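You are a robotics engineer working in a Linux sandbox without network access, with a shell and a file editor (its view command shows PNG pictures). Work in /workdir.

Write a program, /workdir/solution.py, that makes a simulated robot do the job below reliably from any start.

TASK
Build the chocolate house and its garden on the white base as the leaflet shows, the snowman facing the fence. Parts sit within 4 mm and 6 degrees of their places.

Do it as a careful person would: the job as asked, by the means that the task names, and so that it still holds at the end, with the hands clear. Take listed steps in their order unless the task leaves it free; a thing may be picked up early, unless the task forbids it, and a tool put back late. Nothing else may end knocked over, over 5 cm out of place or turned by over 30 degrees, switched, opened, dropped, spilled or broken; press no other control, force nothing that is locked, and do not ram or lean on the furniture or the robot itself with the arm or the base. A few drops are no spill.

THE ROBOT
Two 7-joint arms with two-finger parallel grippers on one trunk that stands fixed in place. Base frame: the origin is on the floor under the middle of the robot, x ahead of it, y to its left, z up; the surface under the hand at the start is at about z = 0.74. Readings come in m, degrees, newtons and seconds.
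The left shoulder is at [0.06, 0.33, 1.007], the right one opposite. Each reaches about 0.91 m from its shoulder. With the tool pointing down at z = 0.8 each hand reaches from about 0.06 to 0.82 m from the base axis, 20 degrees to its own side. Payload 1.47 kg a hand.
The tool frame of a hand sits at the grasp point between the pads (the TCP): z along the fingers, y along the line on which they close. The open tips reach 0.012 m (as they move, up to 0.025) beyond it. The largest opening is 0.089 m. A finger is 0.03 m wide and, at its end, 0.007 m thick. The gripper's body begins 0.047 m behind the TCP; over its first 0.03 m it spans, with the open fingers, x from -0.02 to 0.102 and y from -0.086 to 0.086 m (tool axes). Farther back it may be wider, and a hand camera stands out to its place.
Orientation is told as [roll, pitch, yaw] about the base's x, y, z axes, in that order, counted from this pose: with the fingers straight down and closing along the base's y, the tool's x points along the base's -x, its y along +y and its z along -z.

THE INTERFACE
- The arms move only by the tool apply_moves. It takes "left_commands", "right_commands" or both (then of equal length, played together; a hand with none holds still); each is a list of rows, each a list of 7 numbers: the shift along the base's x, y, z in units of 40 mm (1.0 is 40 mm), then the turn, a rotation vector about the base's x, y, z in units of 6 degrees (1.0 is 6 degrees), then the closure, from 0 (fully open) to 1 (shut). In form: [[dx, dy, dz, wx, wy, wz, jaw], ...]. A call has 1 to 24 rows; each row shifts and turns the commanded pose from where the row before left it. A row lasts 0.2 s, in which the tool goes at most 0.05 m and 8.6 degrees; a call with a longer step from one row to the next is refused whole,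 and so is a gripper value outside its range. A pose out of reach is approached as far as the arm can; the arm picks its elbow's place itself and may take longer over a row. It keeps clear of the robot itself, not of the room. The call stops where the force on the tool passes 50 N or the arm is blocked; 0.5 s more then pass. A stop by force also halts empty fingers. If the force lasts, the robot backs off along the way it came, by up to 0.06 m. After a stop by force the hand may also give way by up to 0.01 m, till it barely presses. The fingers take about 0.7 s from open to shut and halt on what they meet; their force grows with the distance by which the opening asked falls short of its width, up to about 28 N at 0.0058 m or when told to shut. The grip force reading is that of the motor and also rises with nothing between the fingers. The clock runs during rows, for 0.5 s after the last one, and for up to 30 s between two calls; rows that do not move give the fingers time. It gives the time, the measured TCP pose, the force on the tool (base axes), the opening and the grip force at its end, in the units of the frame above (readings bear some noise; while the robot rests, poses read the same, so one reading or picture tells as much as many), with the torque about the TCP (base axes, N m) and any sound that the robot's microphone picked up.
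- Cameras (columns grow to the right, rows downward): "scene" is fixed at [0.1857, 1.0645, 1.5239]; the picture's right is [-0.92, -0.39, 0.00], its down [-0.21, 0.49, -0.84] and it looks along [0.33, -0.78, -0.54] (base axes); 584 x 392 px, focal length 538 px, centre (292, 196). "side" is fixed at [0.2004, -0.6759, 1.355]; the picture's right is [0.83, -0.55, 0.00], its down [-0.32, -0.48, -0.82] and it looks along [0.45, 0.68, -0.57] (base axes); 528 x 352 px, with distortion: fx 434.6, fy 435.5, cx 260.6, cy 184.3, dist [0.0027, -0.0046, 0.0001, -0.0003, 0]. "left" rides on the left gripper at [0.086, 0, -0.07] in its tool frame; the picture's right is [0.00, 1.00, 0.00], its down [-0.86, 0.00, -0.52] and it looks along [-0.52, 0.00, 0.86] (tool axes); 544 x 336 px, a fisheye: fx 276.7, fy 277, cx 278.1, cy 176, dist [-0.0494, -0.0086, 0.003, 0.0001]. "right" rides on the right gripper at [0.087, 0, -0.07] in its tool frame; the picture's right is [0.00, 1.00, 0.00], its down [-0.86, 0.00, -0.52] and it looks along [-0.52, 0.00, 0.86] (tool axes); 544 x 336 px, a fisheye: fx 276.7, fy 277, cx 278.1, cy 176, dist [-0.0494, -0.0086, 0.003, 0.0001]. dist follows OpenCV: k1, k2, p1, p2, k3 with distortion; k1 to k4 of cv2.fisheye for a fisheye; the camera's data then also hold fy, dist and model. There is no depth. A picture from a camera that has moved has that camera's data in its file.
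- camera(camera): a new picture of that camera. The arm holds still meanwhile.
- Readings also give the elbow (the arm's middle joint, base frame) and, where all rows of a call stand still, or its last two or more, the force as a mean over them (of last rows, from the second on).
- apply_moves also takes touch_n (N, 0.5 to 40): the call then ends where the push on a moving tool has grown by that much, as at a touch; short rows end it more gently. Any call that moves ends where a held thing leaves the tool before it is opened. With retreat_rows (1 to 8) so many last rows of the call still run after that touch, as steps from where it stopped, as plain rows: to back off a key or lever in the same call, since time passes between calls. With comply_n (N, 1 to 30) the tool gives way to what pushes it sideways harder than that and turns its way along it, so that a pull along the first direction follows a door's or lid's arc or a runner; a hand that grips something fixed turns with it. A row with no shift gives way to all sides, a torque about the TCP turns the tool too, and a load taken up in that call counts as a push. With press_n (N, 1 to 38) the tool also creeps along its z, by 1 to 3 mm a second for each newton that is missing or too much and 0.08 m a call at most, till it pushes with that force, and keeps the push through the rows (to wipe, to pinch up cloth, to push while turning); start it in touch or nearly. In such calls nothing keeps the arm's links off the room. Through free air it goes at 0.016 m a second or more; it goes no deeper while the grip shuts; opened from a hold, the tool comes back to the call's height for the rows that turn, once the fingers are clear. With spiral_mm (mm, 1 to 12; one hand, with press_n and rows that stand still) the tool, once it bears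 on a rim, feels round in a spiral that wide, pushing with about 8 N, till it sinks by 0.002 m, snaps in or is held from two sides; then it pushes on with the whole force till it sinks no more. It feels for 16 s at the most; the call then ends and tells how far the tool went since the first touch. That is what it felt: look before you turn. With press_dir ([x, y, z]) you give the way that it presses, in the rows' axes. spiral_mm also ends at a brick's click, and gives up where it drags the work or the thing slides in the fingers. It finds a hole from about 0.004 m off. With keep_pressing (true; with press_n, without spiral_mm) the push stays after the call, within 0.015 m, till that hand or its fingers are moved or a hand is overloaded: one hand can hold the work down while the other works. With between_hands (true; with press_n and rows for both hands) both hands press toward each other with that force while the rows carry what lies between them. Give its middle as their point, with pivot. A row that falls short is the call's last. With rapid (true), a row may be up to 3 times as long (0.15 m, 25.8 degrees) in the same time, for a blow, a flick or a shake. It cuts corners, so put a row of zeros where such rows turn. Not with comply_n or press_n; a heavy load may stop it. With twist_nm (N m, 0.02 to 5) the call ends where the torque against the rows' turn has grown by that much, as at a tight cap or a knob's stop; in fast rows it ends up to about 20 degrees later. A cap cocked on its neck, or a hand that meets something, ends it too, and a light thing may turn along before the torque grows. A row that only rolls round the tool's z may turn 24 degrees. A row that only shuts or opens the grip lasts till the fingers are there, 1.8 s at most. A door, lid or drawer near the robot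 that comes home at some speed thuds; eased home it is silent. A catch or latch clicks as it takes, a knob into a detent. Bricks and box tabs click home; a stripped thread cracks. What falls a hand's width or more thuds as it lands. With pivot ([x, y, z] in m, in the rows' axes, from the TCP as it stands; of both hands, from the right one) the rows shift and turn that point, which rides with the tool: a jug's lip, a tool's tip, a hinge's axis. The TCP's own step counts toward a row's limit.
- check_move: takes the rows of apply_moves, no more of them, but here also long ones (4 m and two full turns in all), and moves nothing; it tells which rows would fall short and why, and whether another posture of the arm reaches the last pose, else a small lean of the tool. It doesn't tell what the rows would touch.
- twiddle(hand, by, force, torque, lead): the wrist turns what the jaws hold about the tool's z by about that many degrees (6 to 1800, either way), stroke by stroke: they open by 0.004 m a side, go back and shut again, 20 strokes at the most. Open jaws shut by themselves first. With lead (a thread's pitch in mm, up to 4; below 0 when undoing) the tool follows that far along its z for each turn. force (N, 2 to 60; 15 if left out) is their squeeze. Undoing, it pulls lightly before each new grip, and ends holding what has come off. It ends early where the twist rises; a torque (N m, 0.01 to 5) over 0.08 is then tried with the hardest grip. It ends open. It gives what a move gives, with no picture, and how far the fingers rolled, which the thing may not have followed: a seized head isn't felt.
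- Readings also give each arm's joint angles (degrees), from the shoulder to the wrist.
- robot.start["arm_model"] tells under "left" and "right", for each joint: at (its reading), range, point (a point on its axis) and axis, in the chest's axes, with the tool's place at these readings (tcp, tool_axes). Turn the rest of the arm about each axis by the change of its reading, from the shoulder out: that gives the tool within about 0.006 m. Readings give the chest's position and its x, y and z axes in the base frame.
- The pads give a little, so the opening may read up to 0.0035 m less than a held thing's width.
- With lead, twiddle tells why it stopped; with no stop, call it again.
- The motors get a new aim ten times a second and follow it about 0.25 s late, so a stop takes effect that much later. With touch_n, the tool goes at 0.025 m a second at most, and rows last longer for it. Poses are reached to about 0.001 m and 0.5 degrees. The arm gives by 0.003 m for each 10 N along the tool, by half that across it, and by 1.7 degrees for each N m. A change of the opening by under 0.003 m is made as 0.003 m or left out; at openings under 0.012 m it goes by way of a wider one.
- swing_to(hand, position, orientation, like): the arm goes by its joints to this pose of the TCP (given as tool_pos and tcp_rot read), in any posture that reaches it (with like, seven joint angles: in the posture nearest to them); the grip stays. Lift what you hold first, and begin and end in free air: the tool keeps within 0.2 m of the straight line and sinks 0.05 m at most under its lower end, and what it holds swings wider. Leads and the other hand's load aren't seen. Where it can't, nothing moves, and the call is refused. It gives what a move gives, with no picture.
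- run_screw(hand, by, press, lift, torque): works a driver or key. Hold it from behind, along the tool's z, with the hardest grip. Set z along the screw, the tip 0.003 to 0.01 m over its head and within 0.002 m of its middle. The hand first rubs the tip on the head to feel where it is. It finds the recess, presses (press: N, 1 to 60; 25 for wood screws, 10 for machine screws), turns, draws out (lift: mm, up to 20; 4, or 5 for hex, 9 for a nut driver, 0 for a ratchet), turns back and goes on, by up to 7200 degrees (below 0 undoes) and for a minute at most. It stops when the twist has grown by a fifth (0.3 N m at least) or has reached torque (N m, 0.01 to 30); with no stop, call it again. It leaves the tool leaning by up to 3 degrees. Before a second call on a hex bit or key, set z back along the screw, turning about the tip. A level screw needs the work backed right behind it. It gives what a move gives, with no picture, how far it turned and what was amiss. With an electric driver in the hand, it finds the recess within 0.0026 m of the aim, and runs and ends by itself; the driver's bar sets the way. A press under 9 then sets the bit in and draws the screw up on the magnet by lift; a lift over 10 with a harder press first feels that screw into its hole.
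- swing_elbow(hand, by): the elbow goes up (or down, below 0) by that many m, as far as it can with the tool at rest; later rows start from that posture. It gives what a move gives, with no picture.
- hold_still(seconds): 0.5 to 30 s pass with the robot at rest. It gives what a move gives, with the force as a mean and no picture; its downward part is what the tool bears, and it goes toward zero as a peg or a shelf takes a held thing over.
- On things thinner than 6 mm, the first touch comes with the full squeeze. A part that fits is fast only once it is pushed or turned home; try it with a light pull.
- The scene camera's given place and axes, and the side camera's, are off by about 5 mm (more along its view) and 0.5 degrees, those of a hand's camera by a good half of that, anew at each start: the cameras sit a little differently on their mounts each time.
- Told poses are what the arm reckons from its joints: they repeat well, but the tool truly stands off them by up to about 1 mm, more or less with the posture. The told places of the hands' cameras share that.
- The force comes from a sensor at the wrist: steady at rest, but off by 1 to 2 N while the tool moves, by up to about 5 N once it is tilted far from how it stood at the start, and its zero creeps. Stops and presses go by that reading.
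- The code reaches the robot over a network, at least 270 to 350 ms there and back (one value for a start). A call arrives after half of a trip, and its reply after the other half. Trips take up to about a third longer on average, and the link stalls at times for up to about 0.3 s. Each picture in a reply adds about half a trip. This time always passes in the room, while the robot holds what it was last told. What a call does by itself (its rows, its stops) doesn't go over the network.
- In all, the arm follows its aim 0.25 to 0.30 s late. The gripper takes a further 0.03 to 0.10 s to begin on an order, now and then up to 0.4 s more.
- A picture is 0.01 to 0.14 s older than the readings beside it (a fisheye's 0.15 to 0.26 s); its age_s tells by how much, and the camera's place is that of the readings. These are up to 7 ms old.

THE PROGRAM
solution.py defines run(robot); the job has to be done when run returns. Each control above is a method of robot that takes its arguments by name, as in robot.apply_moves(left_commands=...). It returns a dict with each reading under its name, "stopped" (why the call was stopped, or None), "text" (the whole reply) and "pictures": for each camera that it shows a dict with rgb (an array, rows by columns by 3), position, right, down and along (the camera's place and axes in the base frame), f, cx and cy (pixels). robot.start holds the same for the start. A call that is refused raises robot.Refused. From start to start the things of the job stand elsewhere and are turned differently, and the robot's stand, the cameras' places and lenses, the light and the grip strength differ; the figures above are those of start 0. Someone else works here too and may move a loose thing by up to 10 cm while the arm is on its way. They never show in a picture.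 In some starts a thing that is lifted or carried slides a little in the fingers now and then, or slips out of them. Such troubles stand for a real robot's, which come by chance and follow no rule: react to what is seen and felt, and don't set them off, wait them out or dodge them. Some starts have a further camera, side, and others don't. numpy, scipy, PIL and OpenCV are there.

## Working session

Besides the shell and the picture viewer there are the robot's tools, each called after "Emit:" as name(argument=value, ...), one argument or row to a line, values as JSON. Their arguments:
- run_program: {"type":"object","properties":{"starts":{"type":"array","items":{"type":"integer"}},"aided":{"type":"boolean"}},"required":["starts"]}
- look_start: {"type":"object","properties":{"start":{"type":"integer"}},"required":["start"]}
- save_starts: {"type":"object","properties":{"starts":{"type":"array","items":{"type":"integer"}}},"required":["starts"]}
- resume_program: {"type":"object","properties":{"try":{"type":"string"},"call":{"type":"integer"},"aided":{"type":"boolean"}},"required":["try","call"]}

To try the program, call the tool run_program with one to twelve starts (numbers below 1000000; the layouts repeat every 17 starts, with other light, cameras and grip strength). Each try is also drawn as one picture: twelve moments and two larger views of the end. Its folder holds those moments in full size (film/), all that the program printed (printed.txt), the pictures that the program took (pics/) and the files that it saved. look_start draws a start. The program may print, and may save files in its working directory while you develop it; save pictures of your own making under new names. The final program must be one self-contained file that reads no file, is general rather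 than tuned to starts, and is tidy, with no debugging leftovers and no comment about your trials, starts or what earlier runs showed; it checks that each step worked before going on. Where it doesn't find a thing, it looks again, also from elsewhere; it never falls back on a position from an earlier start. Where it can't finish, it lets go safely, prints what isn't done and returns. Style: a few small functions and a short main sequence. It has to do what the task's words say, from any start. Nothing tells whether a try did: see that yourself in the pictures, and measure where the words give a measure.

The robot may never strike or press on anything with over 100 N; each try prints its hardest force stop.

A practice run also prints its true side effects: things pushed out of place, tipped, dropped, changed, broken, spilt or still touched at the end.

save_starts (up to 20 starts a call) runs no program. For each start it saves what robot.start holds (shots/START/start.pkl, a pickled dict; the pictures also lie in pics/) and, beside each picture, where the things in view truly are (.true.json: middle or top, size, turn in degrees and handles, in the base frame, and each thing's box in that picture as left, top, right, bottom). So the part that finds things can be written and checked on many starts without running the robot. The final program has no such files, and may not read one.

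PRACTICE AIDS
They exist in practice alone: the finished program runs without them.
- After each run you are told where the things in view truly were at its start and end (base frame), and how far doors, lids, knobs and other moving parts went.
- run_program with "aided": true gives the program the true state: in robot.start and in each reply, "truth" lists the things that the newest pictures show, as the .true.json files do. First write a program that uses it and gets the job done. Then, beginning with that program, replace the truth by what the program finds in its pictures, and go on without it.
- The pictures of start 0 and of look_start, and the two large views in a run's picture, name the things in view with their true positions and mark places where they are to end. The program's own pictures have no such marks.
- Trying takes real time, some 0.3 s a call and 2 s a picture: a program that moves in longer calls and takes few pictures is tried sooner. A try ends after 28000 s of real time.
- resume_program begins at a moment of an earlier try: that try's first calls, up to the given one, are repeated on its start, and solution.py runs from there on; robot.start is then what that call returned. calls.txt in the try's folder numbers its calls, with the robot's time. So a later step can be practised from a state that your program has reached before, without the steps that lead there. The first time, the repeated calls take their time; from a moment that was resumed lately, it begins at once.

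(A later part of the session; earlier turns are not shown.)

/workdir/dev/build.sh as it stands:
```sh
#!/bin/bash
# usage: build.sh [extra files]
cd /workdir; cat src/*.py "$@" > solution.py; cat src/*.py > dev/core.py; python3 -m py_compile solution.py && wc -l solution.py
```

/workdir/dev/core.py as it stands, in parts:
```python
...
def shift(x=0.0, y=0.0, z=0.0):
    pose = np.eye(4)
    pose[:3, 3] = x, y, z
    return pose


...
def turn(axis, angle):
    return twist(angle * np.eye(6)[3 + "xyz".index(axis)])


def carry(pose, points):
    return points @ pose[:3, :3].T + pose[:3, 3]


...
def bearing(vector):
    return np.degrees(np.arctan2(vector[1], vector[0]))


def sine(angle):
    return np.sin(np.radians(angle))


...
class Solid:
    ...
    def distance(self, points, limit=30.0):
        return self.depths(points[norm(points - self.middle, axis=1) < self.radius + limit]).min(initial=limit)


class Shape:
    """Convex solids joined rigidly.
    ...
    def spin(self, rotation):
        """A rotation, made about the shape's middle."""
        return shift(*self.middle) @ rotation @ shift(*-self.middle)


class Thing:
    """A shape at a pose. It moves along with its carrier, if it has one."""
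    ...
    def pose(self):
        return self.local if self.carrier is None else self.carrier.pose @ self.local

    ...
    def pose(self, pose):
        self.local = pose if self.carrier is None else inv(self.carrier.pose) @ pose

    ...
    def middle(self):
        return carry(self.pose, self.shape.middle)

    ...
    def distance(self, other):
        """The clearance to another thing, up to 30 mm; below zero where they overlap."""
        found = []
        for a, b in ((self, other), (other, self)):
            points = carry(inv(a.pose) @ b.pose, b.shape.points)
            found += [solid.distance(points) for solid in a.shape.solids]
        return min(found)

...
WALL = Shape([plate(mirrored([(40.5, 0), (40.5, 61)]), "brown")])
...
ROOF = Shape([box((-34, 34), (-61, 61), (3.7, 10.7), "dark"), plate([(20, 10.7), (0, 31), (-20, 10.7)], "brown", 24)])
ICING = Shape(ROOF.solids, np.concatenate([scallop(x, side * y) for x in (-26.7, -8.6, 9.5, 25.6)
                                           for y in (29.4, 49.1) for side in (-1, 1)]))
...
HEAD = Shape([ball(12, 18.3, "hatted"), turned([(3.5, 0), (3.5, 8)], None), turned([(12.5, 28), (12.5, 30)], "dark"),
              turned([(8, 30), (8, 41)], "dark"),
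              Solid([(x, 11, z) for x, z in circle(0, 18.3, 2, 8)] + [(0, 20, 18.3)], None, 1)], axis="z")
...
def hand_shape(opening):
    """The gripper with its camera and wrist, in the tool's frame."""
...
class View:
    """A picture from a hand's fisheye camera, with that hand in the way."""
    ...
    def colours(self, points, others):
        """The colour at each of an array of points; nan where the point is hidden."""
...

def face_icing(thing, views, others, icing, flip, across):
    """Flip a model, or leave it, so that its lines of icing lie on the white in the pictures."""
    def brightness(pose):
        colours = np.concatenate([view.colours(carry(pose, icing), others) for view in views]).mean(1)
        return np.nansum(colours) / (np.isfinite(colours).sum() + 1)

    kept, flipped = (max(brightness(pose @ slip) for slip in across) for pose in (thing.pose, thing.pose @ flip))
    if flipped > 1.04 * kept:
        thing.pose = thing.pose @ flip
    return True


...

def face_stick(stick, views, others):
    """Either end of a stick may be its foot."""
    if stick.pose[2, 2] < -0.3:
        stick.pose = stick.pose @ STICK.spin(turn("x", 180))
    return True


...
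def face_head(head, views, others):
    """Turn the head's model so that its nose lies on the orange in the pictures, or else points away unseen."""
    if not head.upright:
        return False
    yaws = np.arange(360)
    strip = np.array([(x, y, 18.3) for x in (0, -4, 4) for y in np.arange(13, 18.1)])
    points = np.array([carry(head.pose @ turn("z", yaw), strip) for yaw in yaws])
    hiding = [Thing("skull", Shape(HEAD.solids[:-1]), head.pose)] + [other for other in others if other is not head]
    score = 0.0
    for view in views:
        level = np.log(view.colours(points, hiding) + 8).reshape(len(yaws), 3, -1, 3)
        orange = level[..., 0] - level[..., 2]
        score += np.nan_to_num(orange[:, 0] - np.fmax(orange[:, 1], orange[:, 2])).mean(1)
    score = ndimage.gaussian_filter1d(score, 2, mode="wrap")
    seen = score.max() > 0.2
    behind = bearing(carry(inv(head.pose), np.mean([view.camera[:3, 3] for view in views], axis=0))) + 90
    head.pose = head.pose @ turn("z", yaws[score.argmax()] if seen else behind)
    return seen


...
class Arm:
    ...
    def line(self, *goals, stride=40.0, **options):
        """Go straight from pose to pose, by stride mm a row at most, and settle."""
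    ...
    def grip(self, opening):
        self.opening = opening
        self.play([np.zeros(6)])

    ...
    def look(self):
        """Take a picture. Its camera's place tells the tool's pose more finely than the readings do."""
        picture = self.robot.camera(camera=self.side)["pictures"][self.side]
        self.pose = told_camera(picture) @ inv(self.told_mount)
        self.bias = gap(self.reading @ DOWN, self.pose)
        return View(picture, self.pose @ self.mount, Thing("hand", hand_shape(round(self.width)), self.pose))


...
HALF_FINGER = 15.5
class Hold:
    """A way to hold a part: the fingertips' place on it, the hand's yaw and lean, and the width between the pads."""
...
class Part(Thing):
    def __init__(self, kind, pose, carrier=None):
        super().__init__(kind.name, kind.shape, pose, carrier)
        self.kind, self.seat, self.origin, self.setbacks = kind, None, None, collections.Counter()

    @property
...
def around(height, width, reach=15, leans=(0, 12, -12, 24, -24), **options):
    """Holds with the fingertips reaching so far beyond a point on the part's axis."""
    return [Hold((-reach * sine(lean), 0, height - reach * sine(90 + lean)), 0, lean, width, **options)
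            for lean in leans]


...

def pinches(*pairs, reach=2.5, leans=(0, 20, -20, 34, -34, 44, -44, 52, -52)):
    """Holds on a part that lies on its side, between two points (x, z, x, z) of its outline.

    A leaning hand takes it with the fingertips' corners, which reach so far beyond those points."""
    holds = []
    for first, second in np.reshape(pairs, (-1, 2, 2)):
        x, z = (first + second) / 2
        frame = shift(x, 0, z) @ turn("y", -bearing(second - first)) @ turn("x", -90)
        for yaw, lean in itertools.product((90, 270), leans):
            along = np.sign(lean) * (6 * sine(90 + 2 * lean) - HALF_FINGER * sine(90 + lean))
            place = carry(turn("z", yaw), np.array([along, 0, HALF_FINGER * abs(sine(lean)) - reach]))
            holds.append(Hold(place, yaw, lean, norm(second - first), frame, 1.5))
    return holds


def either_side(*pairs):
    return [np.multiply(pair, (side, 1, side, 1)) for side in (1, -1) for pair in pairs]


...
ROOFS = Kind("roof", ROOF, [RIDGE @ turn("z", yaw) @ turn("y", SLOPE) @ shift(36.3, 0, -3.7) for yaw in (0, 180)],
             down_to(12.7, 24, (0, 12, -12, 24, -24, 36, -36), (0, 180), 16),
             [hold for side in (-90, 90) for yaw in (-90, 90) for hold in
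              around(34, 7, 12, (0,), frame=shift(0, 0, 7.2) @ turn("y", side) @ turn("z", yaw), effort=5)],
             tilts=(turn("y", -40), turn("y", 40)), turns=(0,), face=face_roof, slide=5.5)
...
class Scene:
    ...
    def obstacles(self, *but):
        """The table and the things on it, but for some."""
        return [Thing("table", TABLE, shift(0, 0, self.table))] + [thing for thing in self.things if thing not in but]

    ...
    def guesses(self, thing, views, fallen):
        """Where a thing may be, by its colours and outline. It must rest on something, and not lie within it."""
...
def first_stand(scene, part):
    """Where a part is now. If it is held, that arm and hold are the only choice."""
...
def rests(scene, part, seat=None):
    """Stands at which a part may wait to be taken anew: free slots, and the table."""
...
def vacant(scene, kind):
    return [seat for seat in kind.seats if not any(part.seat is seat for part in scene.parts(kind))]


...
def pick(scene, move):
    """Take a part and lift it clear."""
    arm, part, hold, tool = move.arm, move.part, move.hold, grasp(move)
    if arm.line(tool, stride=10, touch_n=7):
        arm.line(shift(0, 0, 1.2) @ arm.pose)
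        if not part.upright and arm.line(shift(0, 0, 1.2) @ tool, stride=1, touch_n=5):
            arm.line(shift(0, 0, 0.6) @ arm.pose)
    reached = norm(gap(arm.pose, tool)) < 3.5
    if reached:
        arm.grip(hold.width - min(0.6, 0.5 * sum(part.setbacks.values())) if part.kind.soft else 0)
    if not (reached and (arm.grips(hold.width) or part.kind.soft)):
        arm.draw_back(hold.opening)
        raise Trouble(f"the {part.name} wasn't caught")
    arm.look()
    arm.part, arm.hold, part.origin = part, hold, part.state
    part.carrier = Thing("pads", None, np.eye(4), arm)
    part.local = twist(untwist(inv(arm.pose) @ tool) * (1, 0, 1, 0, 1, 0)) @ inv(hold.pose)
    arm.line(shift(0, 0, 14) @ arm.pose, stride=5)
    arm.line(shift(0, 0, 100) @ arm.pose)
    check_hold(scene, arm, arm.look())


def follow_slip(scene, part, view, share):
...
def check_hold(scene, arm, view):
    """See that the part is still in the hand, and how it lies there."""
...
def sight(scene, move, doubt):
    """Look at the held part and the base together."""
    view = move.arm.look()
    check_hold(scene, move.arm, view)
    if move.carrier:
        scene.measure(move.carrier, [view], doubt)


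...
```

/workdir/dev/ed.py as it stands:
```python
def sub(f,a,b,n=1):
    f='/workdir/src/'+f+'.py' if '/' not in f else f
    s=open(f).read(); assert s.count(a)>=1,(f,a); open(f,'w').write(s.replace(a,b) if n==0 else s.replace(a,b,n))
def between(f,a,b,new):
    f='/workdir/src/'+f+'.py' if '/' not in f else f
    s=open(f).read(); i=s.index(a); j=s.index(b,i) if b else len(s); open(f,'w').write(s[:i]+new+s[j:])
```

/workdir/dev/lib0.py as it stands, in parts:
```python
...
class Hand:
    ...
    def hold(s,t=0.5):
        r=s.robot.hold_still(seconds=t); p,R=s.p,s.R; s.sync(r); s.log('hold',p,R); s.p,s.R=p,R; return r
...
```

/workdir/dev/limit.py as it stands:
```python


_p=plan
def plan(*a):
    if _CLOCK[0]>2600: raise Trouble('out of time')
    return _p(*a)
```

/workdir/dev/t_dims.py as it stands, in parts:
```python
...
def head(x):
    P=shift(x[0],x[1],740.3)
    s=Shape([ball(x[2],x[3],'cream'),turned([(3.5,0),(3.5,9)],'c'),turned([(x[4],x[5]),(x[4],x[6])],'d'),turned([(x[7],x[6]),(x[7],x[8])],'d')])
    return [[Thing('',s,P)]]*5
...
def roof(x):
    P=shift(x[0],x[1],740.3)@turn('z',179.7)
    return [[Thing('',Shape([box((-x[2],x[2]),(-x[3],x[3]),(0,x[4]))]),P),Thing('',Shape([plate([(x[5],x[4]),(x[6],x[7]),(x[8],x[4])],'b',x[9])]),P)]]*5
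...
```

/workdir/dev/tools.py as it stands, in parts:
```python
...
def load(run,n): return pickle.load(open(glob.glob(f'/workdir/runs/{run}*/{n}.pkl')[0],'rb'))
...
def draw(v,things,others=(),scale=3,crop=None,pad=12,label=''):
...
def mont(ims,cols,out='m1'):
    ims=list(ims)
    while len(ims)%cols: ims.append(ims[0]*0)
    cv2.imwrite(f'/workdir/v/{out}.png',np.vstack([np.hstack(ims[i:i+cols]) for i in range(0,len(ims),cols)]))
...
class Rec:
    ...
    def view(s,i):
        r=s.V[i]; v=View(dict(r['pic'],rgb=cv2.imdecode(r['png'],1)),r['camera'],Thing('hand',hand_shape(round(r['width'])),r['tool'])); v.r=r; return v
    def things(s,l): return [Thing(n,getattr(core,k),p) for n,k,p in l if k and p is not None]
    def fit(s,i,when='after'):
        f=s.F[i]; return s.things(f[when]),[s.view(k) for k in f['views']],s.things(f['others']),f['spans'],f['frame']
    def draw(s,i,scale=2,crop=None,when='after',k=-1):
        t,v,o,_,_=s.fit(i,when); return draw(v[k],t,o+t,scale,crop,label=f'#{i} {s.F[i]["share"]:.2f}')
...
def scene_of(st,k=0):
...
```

```bash
cd /workdir; cat > dev/t_nose2.py <<'E'
from tools import *
data=pickle.load(open('/tmp/nose.pkl','rb'))
seen=set(); data=[d for d in data if (d['run'],d['v']) not in seen and not seen.add((d['run'],d['v']))]
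def mk(r): return View(dict(r['pic'],rgb=cv2.imdecode(r['png'],1)),r['camera'],Thing('hand',hand_shape(round(r['width'])),r['tool']))
def scores(head,view,others,ys,side,w,z=18.3):
    yaws=np.arange(0,360,2)
    strip=np.array([(x,y,z) for x in (0,-side,side) for y in ys])
    points=np.array([carry(head.pose@turn('z',yaw),strip) for yaw in yaws])
    hiding=[Thing('skull',Shape(HEAD.solids[:-1]),head.pose)]+others
    level=np.log(view.colours(points,hiding)+8).reshape(len(yaws),3,-1,3)
    o=level@w
    d=o[:,0]-np.fmax(o[:,1],o[:,2])
    return ndimage.gaussian_filter1d(np.nan_to_num(d).mean(1),1,mode='wrap'),np.isfinite(d[0]).mean()
V=[('old',np.arange(13,18.1),4,(1,0,-1)),('rg',np.arange(13,18.1),4,(2,-2,0)),('mix',np.arange(13,18.1),4,(1.5,-1,-.5)),('short',np.arange(13,16.6,.7),4,(1,0,-1)),('shortmix',np.arange(13,16.6,.7),4,(1.5,-1,-.5))]
rows=[]
for d in data:
    v=mk(d['r']); head=Thing('h',HEAD,d['P']); others=[Thing(n,getattr(core,k),p) for n,k,p in d['others'] if k and p is not None]
    cam=carry(inv(head.pose),v.camera[:3,3]); az=(bearing(cam)-90+180)%360-180
    out=[]
    for n,ys,side,w in V:
        s,vis=scores(head,v,others,ys,side,np.array(w,float))
        near=np.r_[s[:6],s[-5:]].max(); far=s[15:-15].max(); out+=[near,far]
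    rows.append((d['run'],d['v'],az,norm(cam),vis,*out))
pickle.dump(rows,open('/tmp/nose_rows.pkl','wb'))
A=np.array([r[2:] for r in rows])
for k,(n,*_) in enumerate(V):
    near,far=A[:,3+2*k],A[:,4+2*k]; vis=A[:,2]>.6
    print(n,'visible',vis.sum(),'near pct',np.percentile(near[vis],[0,5,10,25,50]),'far pct',np.percentile(far,[50,90,97,100]))
for r in rows:
    if (r[4]>.6 and r[5]<.24) or r[6]>.13: print(r[0],r[1],'az %.0f d %.0f vis %.1f'%r[2:5],np.array(r[5:]))
E
dev/py dev/t_nose2.py
```

```text
old visible 91 near pct [0.12 0.16 0.21 0.26 0.34] far pct [0.02 0.03 0.06 0.14]
rg visible 91 near pct [0.14 0.19 0.26 0.33 0.39] far pct [0.02 0.03 0.04 0.16]
mix visible 91 near pct [0.13 0.17 0.23 0.3  0.36] far pct [0.01 0.03 0.05 0.14]
short visible 91 near pct [0.16 0.21 0.27 0.33 0.44] far pct [0.02 0.04 0.09 0.19]
shortmix visible 91 near pct [0.18 0.23 0.3  0.39 0.46] far pct [0.02 0.03 0.07 0.19]
021_start11 29 az 123 d 204 vis 0.7 [0.18 0.01 0.26 0.01 0.22 0.01 0.26 0.01 0.3  0.02]
021_start4 37 az 121 d 198 vis 0.3 [-0.    0.14  0.02  0.07  0.01  0.11  0.03  0.19  0.03  0.15]
021_start6 85 az -44 d 131 vis 0.7 [0.21 0.13 0.31 0.16 0.26 0.14 0.29 0.18 0.37 0.19]
021_start6 87 az -77 d 239 vis 1.0 [0.21 0.01 0.25 0.01 0.23 0.   0.3  0.01 0.32 0.01]
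021_start6 88 az 30 d 241 vis 1.0 [0.23 0.02 0.28 0.03 0.26 0.02 0.3  0.02 0.33 0.01]
021_start8 29 az 107 d 197 vis 0.7 [0.23 0.03 0.3  0.02 0.27 0.02 0.28 0.03 0.31 0.02]
022_start26 125 az -105 d 181 vis 0.7 [0.17 0.02 0.17 0.02 0.17 0.02 0.22 0.03 0.22 0.02]
022_start26 128 az -31 d 243 vis 1.0 [0.22 0.01 0.3  0.02 0.26 0.01 0.28 0.02 0.33 0.02]
025_start39 145 az -30 d 239 vis 1.0 [0.24 0.03 0.32 0.02 0.28 0.02 0.32 0.03 0.37 0.02]
025_start47 133 az 152 d 207 vis 0.8 [0.18 0.01 0.23 0.03 0.21 0.02 0.23 0.01 0.27 0.02]
025_start47 175 az 27 d 237 vis 1.0 [0.13 0.02 0.16 0.02 0.15 0.02 0.17 0.02 0.2  0.02]
025_start47 177 az 30 d 245 vis 1.0 [0.12 0.01 0.14 0.02 0.13 0.01 0.16 0.02 0.18 0.02]
025_start47 179 az 31 d 245 vis 1.0 [0.23 0.01 0.27 0.01 0.25 0.01 0.3  0.02 0.33 0.01]
025_start47 181 az 33 d 245 vis 1.0 [0.14 0.02 0.19 0.01 0.17 0.01 0.19 0.01 0.23 0.01]
025_start47 183 az 35 d 245 vis 1.0 [0.18 0.01 0.22 0.01 0.2  0.01 0.24 0.01 0.27 0.01]
025_start47 185 az -22 d 245 vis 1.0 [0.15 0.02 0.19 0.02 0.17 0.02 0.2  0.03 0.23 0.02]
025_start47 192 az -31 d 245 vis 1.0 [0.23 0.02 0.29 0.01 0.26 0.02 0.31 0.02 0.35 0.02]
025_start47 193 az 106 d 195 vis 0.8 [0.12 0.02 0.15 0.01 0.14 0.01 0.18 0.02 0.2  0.01]
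```

```bash
cd /workdir; cp -r src dev/src_025; cat > dev/e1.py <<'E'
from ed import *
between('c_vision','def face_icing(','def face_stick(','''def face_icing(thing, views, others, icing, flips, slips):
    """Flip a model, or leave it, so that its icing lies on the white in the pictures, or else is out of sight."""
    poses = [thing.pose] + [thing.pose @ flip for flip in flips]
    points = np.array([[carry(pose @ slip, icing) for slip in slips] for pose in poses])
    score = np.zeros(points.shape[:2])
    score[0] = 0.03
    for view in views:
        level = np.log(view.colours(points, others).mean(3) + 8)
        if np.isfinite(level).any():
            score += np.nan_to_num(level - np.nanpercentile(level, 30) - 0.3).mean(2)
    thing.pose = poses[score.max(1).argmax()]
    return True


def face_roof(roof, views, others):
    """The scallops on a roof bulge toward its eave. A fallen roof may lie upside down."""
    scallops = ICING.marks[:, 0] - 1.2 * ICING.marks[:, 4]
    flips = [MID_SLAB @ turn(axis, 180) @ inv(MID_SLAB) for axis in ("z" if roof.upright else "zxy")]
    return face_icing(roof, views, others, scallops, flips, [shift(x) for x in np.arange(-3, 3.1, 0.5)])


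def face_wall(wall, views, others):
    """The windows of a side wall lie above its middle."""
    bars = np.array([(x, y, z) for x in np.r_[-27:-8, 9:28] for y in (-4, 4) for z in (22, 33, 44)])
    slips = [shift(0, 0, z) for z in (-0.7, 0, 0.7)]
    return wall.upright or face_icing(wall, views, others, bars, [WALL.spin(turn("y", 180))], slips)


''')
sub('b_kit','ICING = Shape(','MID_SLAB = shift(0, 0, 7.2)\nICING = Shape(')
sub('e_parts','around(34, 7, 12, (0,), frame=shift(0, 0, 7.2) @','around(34, 9, 12, (0,), frame=MID_SLAB @')
sub('c_vision','np.arange(13, 18.1)]','np.arange(13, 16.6, 0.7)]')
sub('c_vision','orange = level[..., 0] - level[..., 2]','orange = level @ (1.5, -1, -0.5)')
sub('c_vision','seen = score.max() > 0.2\n','seen = score.max() > 0.15\n')
sub('c_vision','axis=0))) + 90','axis=0))) + 110')
E
cat dev/ed.py; dev/py dev/e1.py; dev/build.sh dev/hook.py dev/limit.py; diff -r dev/src_025 src | head -80
cat > dev/t_ice.py <<'E'
from tools import *
import os
data=[]
for d in sorted(glob.glob('/workdir/runs/0[12]*')):
    if not os.path.exists(d+'/rec.pkl') or d.split('/')[-1]<'013': continue
    D=pickle.load(open(d+'/rec.pkl','rb')); V,F=D['views'],D['fits']; last={}
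    for i,f in enumerate(F):
        if f.get('views') and f['after'] and f['after'][0][1] in ('ROOF','WALL') and f['after'][0][2] is not None and f['share']>.5 and len(f['after'])==1:
            P=f['after'][0][2]; up=P[2,2]>.9999
            if f['after'][0][1]=='WALL' and up: continue
            if P[2,3]>830 : continue
            last[tuple(f['views']),tuple((P[:3,3]/15).round())]=(i,f,up)
    for i,f,up in last.values():
        data.append(dict(run=os.path.basename(d),i=i,rs=[V[v] for v in f['views']],f=f,up=up))
pickle.dump(data,open('/tmp/ice.pkl','wb')); print(len(data),collections.Counter((d['f']['after'][0][1],d['up']) for d in data))
E
dev/py dev/t_ice.py
```

```text
def sub(f,a,b,n=1):
    f='/workdir/src/'+f+'.py' if '/' not in f else f
    s=open(f).read(); assert s.count(a)>=1,(f,a); open(f,'w').write(s.replace(a,b) if n==0 else s.replace(a,b,n))
def between(f,a,b,new):
    f='/workdir/src/'+f+'.py' if '/' not in f else f
    s=open(f).read(); i=s.index(a); j=s.index(b,i) if b else len(s); open(f,'w').write(s[:i]+new+s[j:])
1919 solution.py
diff -r dev/src_025/b_kit.py src/b_kit.py
36a37
> MID_SLAB = shift(0, 0, 7.2)
diff -r dev/src_025/c_vision.py src/c_vision.py
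352,360c352,362
< def face_icing(thing, views, others, icing, flip, across):
<     """Flip a model, or leave it, so that its lines of icing lie on the white in the pictures."""
<     def brightness(pose):
<         colours = np.concatenate([view.colours(carry(pose, icing), others) for view in views]).mean(1)
<         return np.nansum(colours) / (np.isfinite(colours).sum() + 1)
< 
<     kept, flipped = (max(brightness(pose @ slip) for slip in across) for pose in (thing.pose, thing.pose @ flip))
<     if flipped > 1.04 * kept:
<         thing.pose = thing.pose @ flip
---
> def face_icing(thing, views, others, icing, flips, slips):
>     """Flip a model, or leave it, so that its icing lies on the white in the pictures, or else is out of sight."""
>     poses = [thing.pose] + [thing.pose @ flip for flip in flips]
>     points = np.array([[carry(pose @ slip, icing) for slip in slips] for pose in poses])
>     score = np.zeros(points.shape[:2])
>     score[0] = 0.03
>     for view in views:
>         level = np.log(view.colours(points, others).mean(3) + 8)
>         if np.isfinite(level).any():
>             score += np.nan_to_num(level - np.nanpercentile(level, 30) - 0.3).mean(2)
>     thing.pose = poses[score.max(1).argmax()]
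365c367
<     """The scallops on a roof bulge toward its eave."""
---
>     """The scallops on a roof bulge toward its eave. A fallen roof may lie upside down."""
367c369,370
<     return face_icing(roof, views, others, scallops, turn("z", 180), [shift(x) for x in np.arange(-3, 3.1, 0.5)])
---
>     flips = [MID_SLAB @ turn(axis, 180) @ inv(MID_SLAB) for axis in ("z" if roof.upright else "zxy")]
>     return face_icing(roof, views, others, scallops, flips, [shift(x) for x in np.arange(-3, 3.1, 0.5)])
374c377
<     return wall.upright or face_icing(wall, views, others, bars, WALL.spin(turn("y", 180)), slips)
---
>     return wall.upright or face_icing(wall, views, others, bars, [WALL.spin(turn("y", 180))], slips)
423c426
<     strip = np.array([(x, y, 18.3) for x in (0, -4, 4) for y in np.arange(13, 18.1)])
---
>     strip = np.array([(x, y, 18.3) for x in (0, -4, 4) for y in np.arange(13, 16.6, 0.7)])
429c432
<         orange = level[..., 0] - level[..., 2]
---
>         orange = level @ (1.5, -1, -0.5)
432,433c435,436
<     seen = score.max() > 0.2
<     behind = bearing(carry(inv(head.pose), np.mean([view.camera[:3, 3] for view in views], axis=0))) + 90
---
>     seen = score.max() > 0.15
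>     behind = bearing(carry(inv(head.pose), np.mean([view.camera[:3, 3] for view in views], axis=0))) + 110
diff -r dev/src_025/e_parts.py src/e_parts.py
106c106
<               around(34, 7, 12, (0,), frame=shift(0, 0, 7.2) @ turn("y", side) @ turn("z", yaw), effort=5)],
---
>               around(34, 9, 12, (0,), frame=MID_SLAB @ turn("y", side) @ turn("z", yaw), effort=5)],
1170 Counter({('ROOF', np.True_): 730, ('ROOF', np.False_): 301, ('WALL', np.False_): 139})
```

```bash
cd /workdir; cat > dev/t_ice2.py <<'E'
from tools import *
data=pickle.load(open('/tmp/ice.pkl','rb'))
def mk(r): return View(dict(r['pic'],rgb=cv2.imdecode(r['png'],1)),r['camera'],Thing('hand',hand_shape(round(r['width'])),r['tool']))
def old(thing, views, others, icing, flip, across):
    def brightness(pose):
        colours = np.concatenate([view.colours(carry(pose, icing), others) for view in views]).mean(1)
        return np.nansum(colours) / (np.isfinite(colours).sum() + 1)
    kept, flipped = (max(brightness(pose @ slip) for slip in across) for pose in (thing.pose, thing.pose @ flip))
    return flipped/max(kept,1e-9)
def new(thing, views, others, icing, flips, slips):
    poses = [thing.pose] + [thing.pose @ flip for flip in flips]
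    points = np.array([[carry(pose @ slip, icing) for slip in slips] for pose in poses])
    score = np.zeros(points.shape[:2])
    for view in views:
        level = np.log(view.colours(points, others).mean(3) + 8)
        if np.isfinite(level).any():
            score += np.nan_to_num(level - np.nanpercentile(level, 30) - 0.3).mean(2)
    return score.max(1)
def job(k):
    d=data[k]; f=d['f']; vs=[mk(r) for r in d['rs']]; n,sh,P=f['after'][0]; t=Thing(n,getattr(core,sh),P)
    others=[Thing(n,getattr(core,k),p) for n,k,p in f['others'] if k and p is not None and norm(p[:3,3]-P[:3,3])>25]+[t]
    if sh=='ROOF':
        ic=ICING.marks[:, 0] - 1.2 * ICING.marks[:, 4]; sl=[shift(x) for x in np.arange(-3, 3.1, 0.5)]
        fl=[MID_SLAB @ turn(axis, 180) @ inv(MID_SLAB) for axis in 'zxy']
    else:
        ic=np.array([(x, y, z) for x in np.r_[-27:-8, 9:28] for y in (-4, 4) for z in (22, 33, 44)]); sl=[shift(0, 0, z) for z in (-0.7, 0, 0.7)]; fl=[WALL.spin(turn("y", 180))]
    return k,old(t,vs,others,ic,fl[0],sl),new(t,vs,others,ic,fl,sl)
import multiprocessing as mp
with mp.Pool(4) as p: res=p.map(job,range(len(data)),20)
pickle.dump(res,open('/tmp/ice_res.pkl','wb'))
for sh,up in (('ROOF',True),('WALL',False),('ROOF',False)):
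    rs=[r for r in res if data[r[0]]['f']['after'][0][1]==sh and data[r[0]]['up']==up]
    o=np.array([r[1] for r in rs]); m=np.array([r[2][1]-r[2][0] for r in rs])
    print(sh,up,len(rs),'disagree',((o>1.04)!=(m>.03)).sum(),'|m| pct',np.percentile(abs(m),[1,5,10,25,50]))
    for r in rs:
        if (r[1]>1.04)!=(r[2][1]-r[2][0]>.03) and (sh=='WALL' or up): print('  ',data[r[0]]['run'],data[r[0]]['i'],len(data[r[0]]['rs']),'%.2f'%r[1],r[2],'%.2f'%data[r[0]]['f']['share'])
E
nproc; time dev/py dev/t_ice2.py
```

```text
2
ROOF True 730 disagree 14 |m| pct [0.01 0.09 0.17 0.48 0.79]
   013_start0 191 3 1.48 [-0.  0.  0.  0.] 0.52
   013_start1 194 3 1.05 [-0.03 -0.04  0.    0.  ] 0.53
   015_start9 100 1 1.07 [0.03 0.   0.   0.  ] 0.69
   017_start6 50 3 1.04 [0.39 0.42 0.29 0.  ] 0.56
   019_start20 46 3 1.01 [0.17 0.36 0.   0.  ] 0.81
   020_start2 40 3 1.01 [-0.07 -0.02  0.    0.  ] 0.71
   022_start26 175 1 1.05 [0.15 0.12 0.   0.03] 0.73
   022_start31 194 1 1.07 [0.18 0.14 0.1  0.  ] 0.64
   022_start34 52 3 0.94 [-0.09 -0.05  0.    0.  ] 0.74
   022_start35 37 3 1.04 [0.45 0.56 0.   0.  ] 0.76
   022_start35 211 1 1.05 [0.14 0.09 0.   0.  ] 0.63
   025_start38 55 3 1.00 [0.45 0.55 0.   0.  ] 0.85
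   025_start43 143 1 1.08 [0.15 0.17 0.   0.01] 0.58
   025_start46 212 1 1.06 [0.09 0.01 0.   0.  ] 0.72
WALL False 139 disagree 7 |m| pct [0.   0.   0.   0.01 0.05]
   018_start0 152 1 1.26 [-0.07 -0.04] 0.68
   018_start5 144 3 1.03 [-0.36 -0.32] 0.59
   018_start5 149 3 1.03 [-0.17 -0.14] 0.52
   018_start8 152 3 1.03 [-0.28 -0.23] 0.60
   020_start9 109 1 1.05 [-0.11 -0.09] 0.88
   021_start10 188 3 1.07 [-0.12 -0.09] 0.76
   021_start10 202 3 1.06 [-0.09 -0.07] 0.54
ROOF False 301 disagree 13 |m| pct [0.   0.01 0.03 0.06 0.11]
real	1m28.234s
user	2m50.939s
sys	0m0.681s
```

```bash
cd /workdir; cat > dev/t_ice3.py <<'E'
from tools import *
data=pickle.load(open('/tmp/ice.pkl','rb')); res=pickle.load(open('/tmp/ice_res.pkl','rb'))
def mk(r): return View(dict(r['pic'],rgb=cv2.imdecode(r['png'],1)),r['camera'],Thing('hand',hand_shape(round(r['width'])),r['tool']))
rs=[r for r in res if data[r[0]]['f']['after'][0][1]=='ROOF' and not data[r[0]]['up']]
print(collections.Counter(data[r[0]]['run'] for r in rs))
up=[r for r in res if data[r[0]]['f']['after'][0][1]=='ROOF' and data[r[0]]['up']]
print('upright best/view pct',np.percentile([r[2][:2].max()/len(data[r[0]]['rs']) for r in up],[1,2,5,10,25,50]))
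cnt=collections.Counter(); ims=[]
for r in rs[::-1]:
    d=data[r[0]]; f=d['f']; n,sh,P=f['after'][0]; key=(d['run'],int(r[2].argmax()>1),P[2,2]>0)
    cnt[key]+=1
    if cnt[key]>(2 if d['run']>'025' else 1) or f['share']<.6: continue
    t=Thing(n,ROOF,P); im=draw(mk(d['rs'][0]),[t],[],1,(200,170),label='%s %d'%(d['run'].replace('_start','/'),d['i']))
    cv2.putText(im,' '.join('%.2f'%x for x in r[2]),(2,164),0,.45,(0,255,255),1); cv2.putText(im,'%.0f n%d'%(np.degrees(np.arccos(P[2,2])),len(d['rs'])),(2,145),0,.45,(0,255,255),1); ims.append(im)
print(len(ims)); mont(ims[:49],7)
E
dev/py dev/t_ice3.py
```

```text
Counter({'025_start43': 64, '025_start41': 62, '025_start48': 54, '020_start6': 20, '019_start17': 12, '019_start20': 7, '025_start42': 6, '020_start3': 5, '022_start29': 5, '019_start19': 4, '019_start21': 4, '019_start22': 4, '019_start23': 4, '019_start24': 4, '025_start38': 4, '013_start0': 3, '017_start10': 3, '022_start27': 3, '022_start35': 3, '013_start4': 2, '015_start0': 2, '015_start3': 2, '015_start4': 2, '015_start9': 2, '017_start12': 2, '017_start14': 2, '017_start15': 2, '017_start16': 2, '017_start5': 2, '017_start6': 2, '019_start18': 2, '022_start31': 2, '025_start44': 2, '025_start39': 1, '025_start46': 1})
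upright best/view pct [-0.01  0.03  0.13  0.2   0.35  0.6 ]
39
```

View /workdir/v/m1.png

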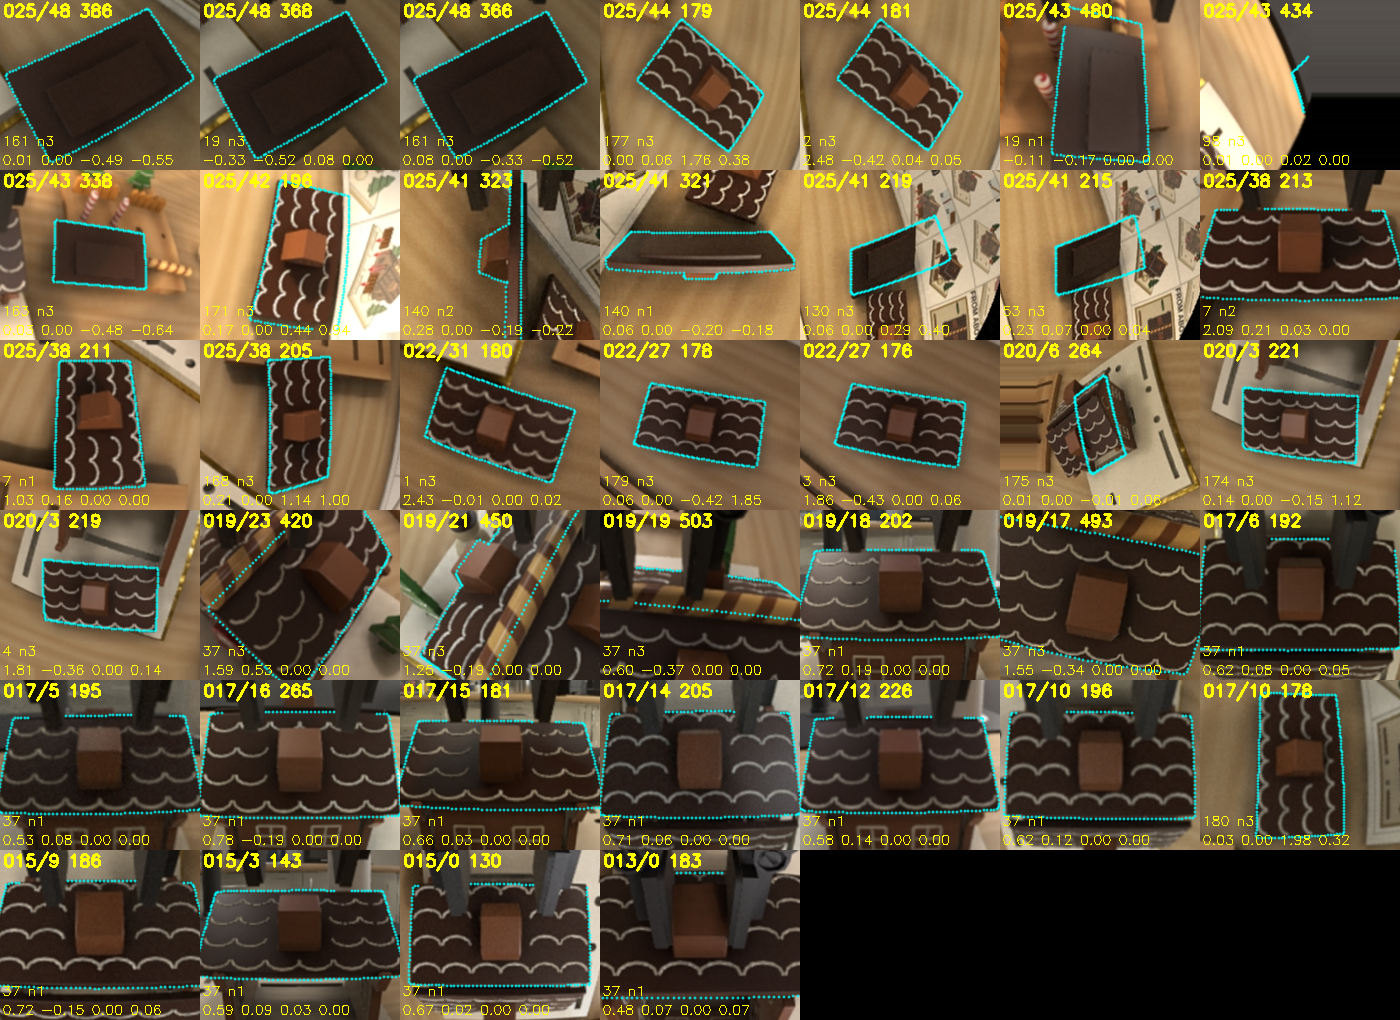

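```bash
cd /workdir; cat > dev/t_a.py <<'E'
from tools import *
R=Rec('025_start48'); t,vs,o,_,_=R.fit(386); P=t[0].pose; print(P[2,:3], carry(P,ROOF.corners)[:,2].round(1))
ims=[draw(v,t,[],2,(400,330)) for v in vs]
R=Rec('025_start41')
for i in (323,321): t,vs,o,_,_=R.fit(i); P=t[0].pose; print(P[2,:3], carry(P,ROOF.corners)[:,2].round(1)); ims.append(draw(vs[0],t,[],3,(400,330)))
R=Rec('025_start43'); t,vs,o,_,_=R.fit(338); P=t[0].pose; print(P[2,:3], carry(P,ROOF.corners)[:,2].round(1)); ims.append(draw(vs[0],t,[],2,(400,330)))
mont(ims,3)
E
dev/py dev/t_a.py
```

```text
[ 0.32 -0.01 -0.95] [767.1 752.9 746.3 752.2 745.6 775.  768.4 774.3 767.7 763.5 763.4 737.9 737.7 750.6 750.4]
[ 0.64  0.01 -0.77] [768.6 743.1 737.7 744.9 739.5 786.5 781.1 788.3 782.9 772.9 773.3 744.5 744.9 747.4 747.7]
[ 0.64  0.   -0.77] [766.2 741.4 736.  741.7 736.3 785.  779.6 785.3 779.9 770.8 770.8 742.4 742.4 745.1 745.2]
[-0.3  -0.   -0.95] [781.9 788.7 782.  788.3 781.6 768.4 761.7 768.  761.3 765.7 765.6 752.3 752.2 777.7 777.6]
```

View /workdir/v/m1.png

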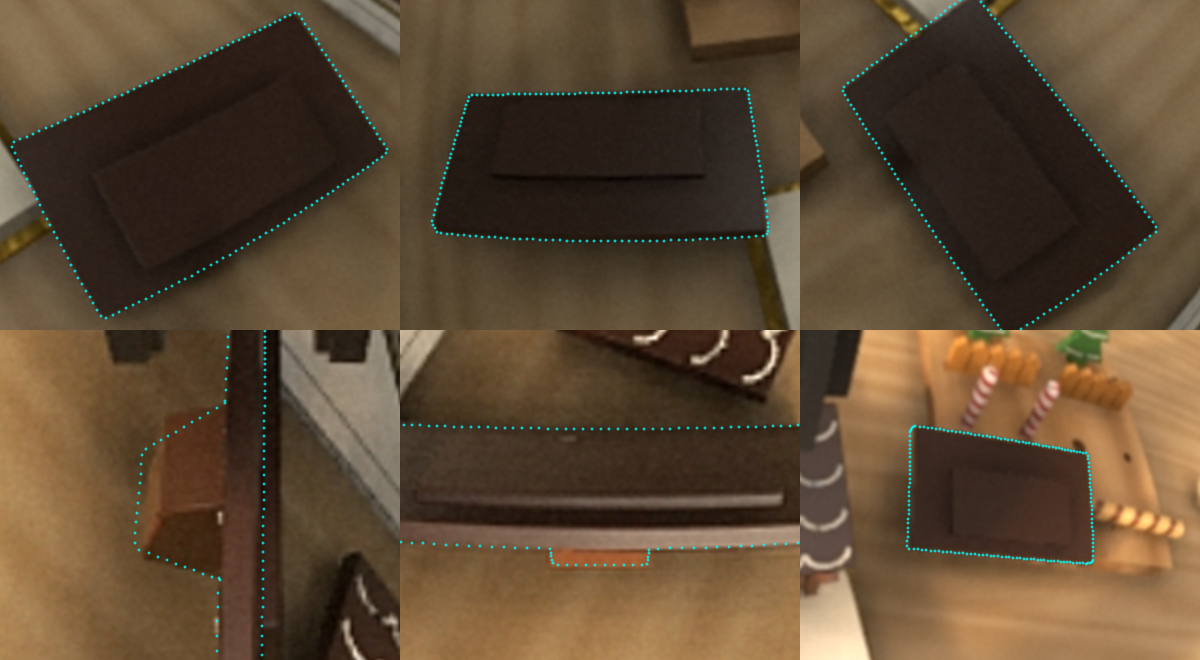

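```bash
cd /workdir; cat > dev/e1.py <<'E'
from ed import *
sub('c_vision','score[0] = 0.03\n','score[0] = 0.02 * len(views)\n')
between('e_parts','def pinches(','def either_side(','''def pinches(*pairs, reach=2.5, leans=(0, 20, -20, 34, -34, 44, -44, 52, -52), plane=np.eye(4)):
    """Holds on a part that lies on its side, between two points (x, z, x, z) of its outline in a plane.

    A leaning hand takes it with the fingertips' corners, which reach so far beyond those points."""
    holds = []
    for first, second in np.reshape(pairs, (-1, 2, 2)):
        x, z = (first + second) / 2
        frame = plane @ shift(x, 0, z) @ turn("y", -bearing(second - first)) @ turn("x", -90)
        for yaw, lean in itertools.product((90, 270), leans):
            along = np.sign(lean) * (6 * sine(90 + 2 * lean) - HALF_FINGER * sine(90 + lean))
            place = carry(turn("z", yaw), np.array([along, 0, HALF_FINGER * abs(sine(lean)) - reach]))
            holds.append(Hold(place, yaw, lean, norm(second - first), frame, 1.5))
    return holds


''')
sub('e_parts','''frame=MID_SLAB @ turn("y", side) @ turn("z", yaw), effort=5)],
             tilts=(turn("y", -40), turn("y", 40)), turns=(0,), face=face_roof, slide=5.5)''','''frame=MID_SLAB @ turn("y", side) @ turn("z", yaw), effort=5)]
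             + pinches((-34, 0, 34, 0), reach=4.5, plane=MID_SLAB @ turn("x", -90)),
             tilts=(turn("y", -40), turn("y", 40), turn("x", -70), turn("x", 70)), turns=(0,), face=face_roof, slide=5.5)''')
sub('e_parts','''        self.kind, self.seat, self.origin, self.setbacks = kind, None, None, collections.Counter()
''','''        self.kind, self.seat, self.origin = kind, None, None
        self.setbacks, self.misses = collections.Counter(), 0
''')
sub('h_job','''    """Take a part and lift it clear."""''','''    """Take a part and lift it clear. A soft one is held tighter only where it has stayed behind again and again."""''')
sub('h_job','''        arm.grip(hold.width - min(0.6, 0.5 * sum(part.setbacks.values())) if part.kind.soft else 0)
''','''        arm.grip(hold.width - 0.5 * np.clip(part.misses - 1, 0, 2) if part.kind.soft else 0)
        part.misses += 1
''')
sub('h_job','''    arm.line(shift(0, 0, 100) @ arm.pose)
    check_hold(scene, arm, arm.look())
''','''    arm.line(shift(0, 0, 100) @ arm.pose)
    check_hold(scene, arm, arm.look())
    part.misses = 0
''')
E
dev/py dev/e1.py; dev/build.sh dev/hook.py dev/limit.py; awk 'length>120{print FILENAME": "FNR}' src/*.py
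cat > dev/t_a.py <<'E'
from tools import *
print(len(ROOFS.holds),len(ROOFS.fallen))
for run in ('025_start48','025_start43','025_start41'):
  R=Rec(run)
  ks=[i for i,f in enumerate(R.F) if 'find' in f and f['state']['things'][f['find']][0]=='roof'][2:]
  for i in ks[:3]:
    f=R.F[i]; sc=scene_of(f['state']); part=sc.things[f['find']]
    nxt=next((j for j in range(i+1,len(R.F)) if 'find' in R.F[j]),len(R.F))
    vs=sorted({v for g in R.F[i:nxt] for v in g['views'] if R.V[v]['t']<=R.V[f['views'][-1]]['t']+45 and v>=f['views'][0]})[:6]
    t0=time.time(); gs=sorted(sc.guesses(part,[R.view(v) for v in vs],True),key=lambda g:-g.merit)
    print(run,i,vs,'%.0fs'%(time.time()-t0))
    for g in gs[:3]: part.state=g.state; print('   ',np.array([g.merit,g.share,g.purity]),g.place,part.pose[2,:3])
    if not gs: continue
    part.state=gs[0].state
    t0=time.time(); m=plan(sc,part,vacant(sc,ROOFS)[0])
    print('   plan',m.cost,m.arm and (m.arm.side,part.holds.index(m.hold),m.final,m.seat[2,:3]),'%.0fs'%(time.time()-t0))
E
dev/py dev/t_a.py
```

```text
1923 solution.py
src/e_parts.py: 109
14 22
025_start48 149 [61, 62, 63, 64, 65, 66] 12s
    [6.02 0.81 0.9 ] [ 586.18 -132.32  754.29] [-0.11  0.   -0.99]
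    [5.62 0.79 0.9 ] [ 586.22 -132.48  753.92] [-0.12  0.   -0.99]
    [1.99 0.48 0.83] [ 585.72 -125.44  755.65] [-0. -0. -1.]
   plan inf None 10s
025_start48 206 [67, 68, 69, 70, 71] 10s
    [5.89 0.91 0.76] [ 543.9  -108.74  752.03] [ 0.3   0.   -0.95]
    [5.84 0.91 0.75] [ 544.01 -108.73  751.93] [ 0.3   0.   -0.95]
    [5.75 0.9  0.75] [ 543.89 -108.9   752.68] [ 0.31 -0.   -0.95]
   plan inf None 5s
025_start48 309 [108, 109, 110, 111, 112, 113] 8s
    [4.59 0.61 0.84] [ 629.   -111.49  755.65] [-0.  0. -1.]
    [4.28 0.63 0.85] [ 630.   -111.43  756.44] [-0.16  0.   -0.99]
    [2.77 0.55 0.84] [ 631.78 -110.58  760.16] [ 0.5   0.   -0.86]
   plan inf None 8s
025_start43 170 [68, 69, 70, 71, 72] 8s
    [0.29 0.52 0.52] [ 481.11 -207.89  783.97] [-0.75 -0.   -0.67]
    [0.27 0.53 0.51] [ 481.09 -207.91  783.91] [ 0.74  0.   -0.67]
    [0.11 0.33 0.53] [ 483.51 -183.25  799.48] [-0.14 -0.9  -0.42]
   plan 11.461074337071343 ('right', 14, False, array([-0.64,  0.  ,  0.77])) 6s
025_start43 429 [137, 138, 139, 140, 141, 143] 8s
025_start41 179 [70, 71, 72, 73, 74, 75] 11s
    [4.01 0.86 0.88] [712.78 101.62 756.97] [ 0.63 -0.   -0.78]
    [4.01 0.86 0.88] [712.78 101.62 756.96] [ 0.63 -0.   -0.78]
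    [3.99 0.86 0.88] [712.78 101.62 756.96] [ 0.63 -0.   -0.78]
   plan 12.121132349727777 ('left', 17, False, array([0.64, 0.  , 0.77])) 7s
```

```bash
cd /workdir; cat > dev/t_a.py <<'E'
from tools import *
R=Rec('025_start48'); f=R.F[206]; sc=scene_of(f['state']); part=sc.things[f['find']]
t,_,_,_,_=R.fit(386); 
gs=sorted(sc.guesses(part,[R.view(v) for v in (67,68,69,70,71)],True),key=lambda g:-g.merit); part.state=gs[0].state
print(carry(part.pose,ROOF.corners)[:,2].round(1),sc.table)
s=first_stand(sc,part); print(s.costs[:,14:,0])
for k,h in enumerate(part.holds):
    if k<18: continue
    tool=part.pose@h.pose; H=Thing('h',hand_shape(h.opening),tool)
    print(k,'%.2f low %.1f'%(tool[2,2],carry(tool,H.shape.corners)[:,2].min()-sc.table),[(o.name,round(H.distance(o),1)) for o in sc.obstacles(part) if H.distance(o)<5])
rs=rests(sc,part); print(len(rs))
for r in rs[:200]:
    if abs(r.local[2,1])>.5 and r is not None: print(r.local[2,:3],r.local[:3,3],np.isfinite(r.costs[:,18:,0]).astype(int).tolist()); break
E
dev/py dev/t_a.py
```

```text
[766.8 752.9 746.3 752.9 746.3 773.6 766.9 773.6 766.9 762.7 762.7 737.3 737.3 750.5 750.5] 740.1475505820243
[[ inf  inf  inf  inf 1.65 0.19  inf 0.32  inf 0.47  inf  inf  inf 1.65  inf 0.19  inf 0.32  inf 0.47  inf 0.62]
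 [ inf  inf  inf  inf  inf  inf  inf 2.04  inf  inf  inf  inf  inf 0.29 0.16  inf 0.32 2.04 1.15  inf  inf  inf]]
18 -0.95 low 5.0 [('table', np.float64(5.0)), ('tray', np.float64(-6.5)), ('candy stick', np.float64(-0.3))]
19 -0.90 low 4.7 [('tray', np.float64(-7.9)), ('candy stick', np.float64(-2.2))]
20 -0.90 low 4.7 [('tray', np.float64(-7.9)), ('candy stick', np.float64(-5.7)), ('candy stick', np.float64(-0.8))]
21 -0.79 low 4.3 [('table', np.float64(4.8)), ('tray', np.float64(-7.9)), ('candy stick', np.float64(0.5))]
22 -0.79 low 4.3 [('table', np.float64(4.8)), ('tray', np.float64(-7.9)), ('candy stick', np.float64(-11.0)), ('candy stick', np.float64(2.2))]
23 -0.69 low 3.8 [('table', np.float64(4.4)), ('tray', np.float64(-7.7)), ('candy stick', np.float64(1.5)), ('wafer', np.float64(0.8))]
24 -0.69 low 3.8 [('table', np.float64(4.4)), ('tray', np.float64(-7.7)), ('tree', np.float64(4.0)), ('fence', np.float64(-1.0)), ('candy stick', np.float64(-10.9))]
25 -0.59 low -3.4 [('table', np.float64(-3.1)), ('tray', np.float64(-7.8)), ('candy stick', np.float64(2.1)), ('wafer', np.float64(-3.3))]
26 -0.59 low 3.4 [('table', np.float64(3.9)), ('tray', np.float64(-7.8)), ('tree', np.float64(2.5)), ('fence', np.float64(-6.4)), ('candy stick', np.float64(-11.4))]
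27 -0.95 low 5.0 [('table', np.float64(5.0)), ('tray', np.float64(-6.5)), ('candy stick', np.float64(-0.3))]
28 -0.90 low 4.7 [('tray', np.float64(-7.9)), ('candy stick', np.float64(-5.7)), ('candy stick', np.float64(-0.8))]
29 -0.90 low 4.7 [('tray', np.float64(-7.9)), ('candy stick', np.float64(-2.2))]
30 -0.79 low 4.3 [('table', np.float64(4.8)), ('tray', np.float64(-7.9)), ('candy stick', np.float64(-11.0)), ('candy stick', np.float64(2.2))]
31 -0.79 low 4.3 [('table', np.float64(4.8)), ('tray', np.float64(-7.9)), ('candy stick', np.float64(0.5))]
32 -0.69 low 3.8 [('table', np.float64(4.4)), ('tray', np.float64(-7.7)), ('tree', np.float64(3.2)), ('fence', np.float64(-4.9)), ('candy stick', np.float64(-10.9))]
33 -0.69 low 3.8 [('table', np.float64(4.4)), ('tray', np.float64(-7.7)), ('candy stick', np.float64(1.5)), ('wafer', np.float64(0.8))]
34 -0.59 low -3.4 [('table', np.float64(-3.1)), ('tray', np.float64(-7.8)), ('tree', np.float64(2.5)), ('fence', np.float64(-7.7)), ('candy stick', np.float64(-11.4))]
35 -0.59 low 3.4 [('table', np.float64(3.9)), ('tray', np.float64(-7.8)), ('candy stick', np.float64(2.1)), ('wafer', np.float64(-3.3))]
120
[ 0.   -0.94  0.34] [340.   -74.57 796.2 ] [[0, 0, 0, 0, 0, 0, 0, 1, 0, 0, 0, 0, 0, 0, 0, 0, 0, 1], [0, 0, 0, 0, 0, 0, 0, 0, 0, 0, 0, 0, 0, 0, 0, 0, 0, 0]]
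```

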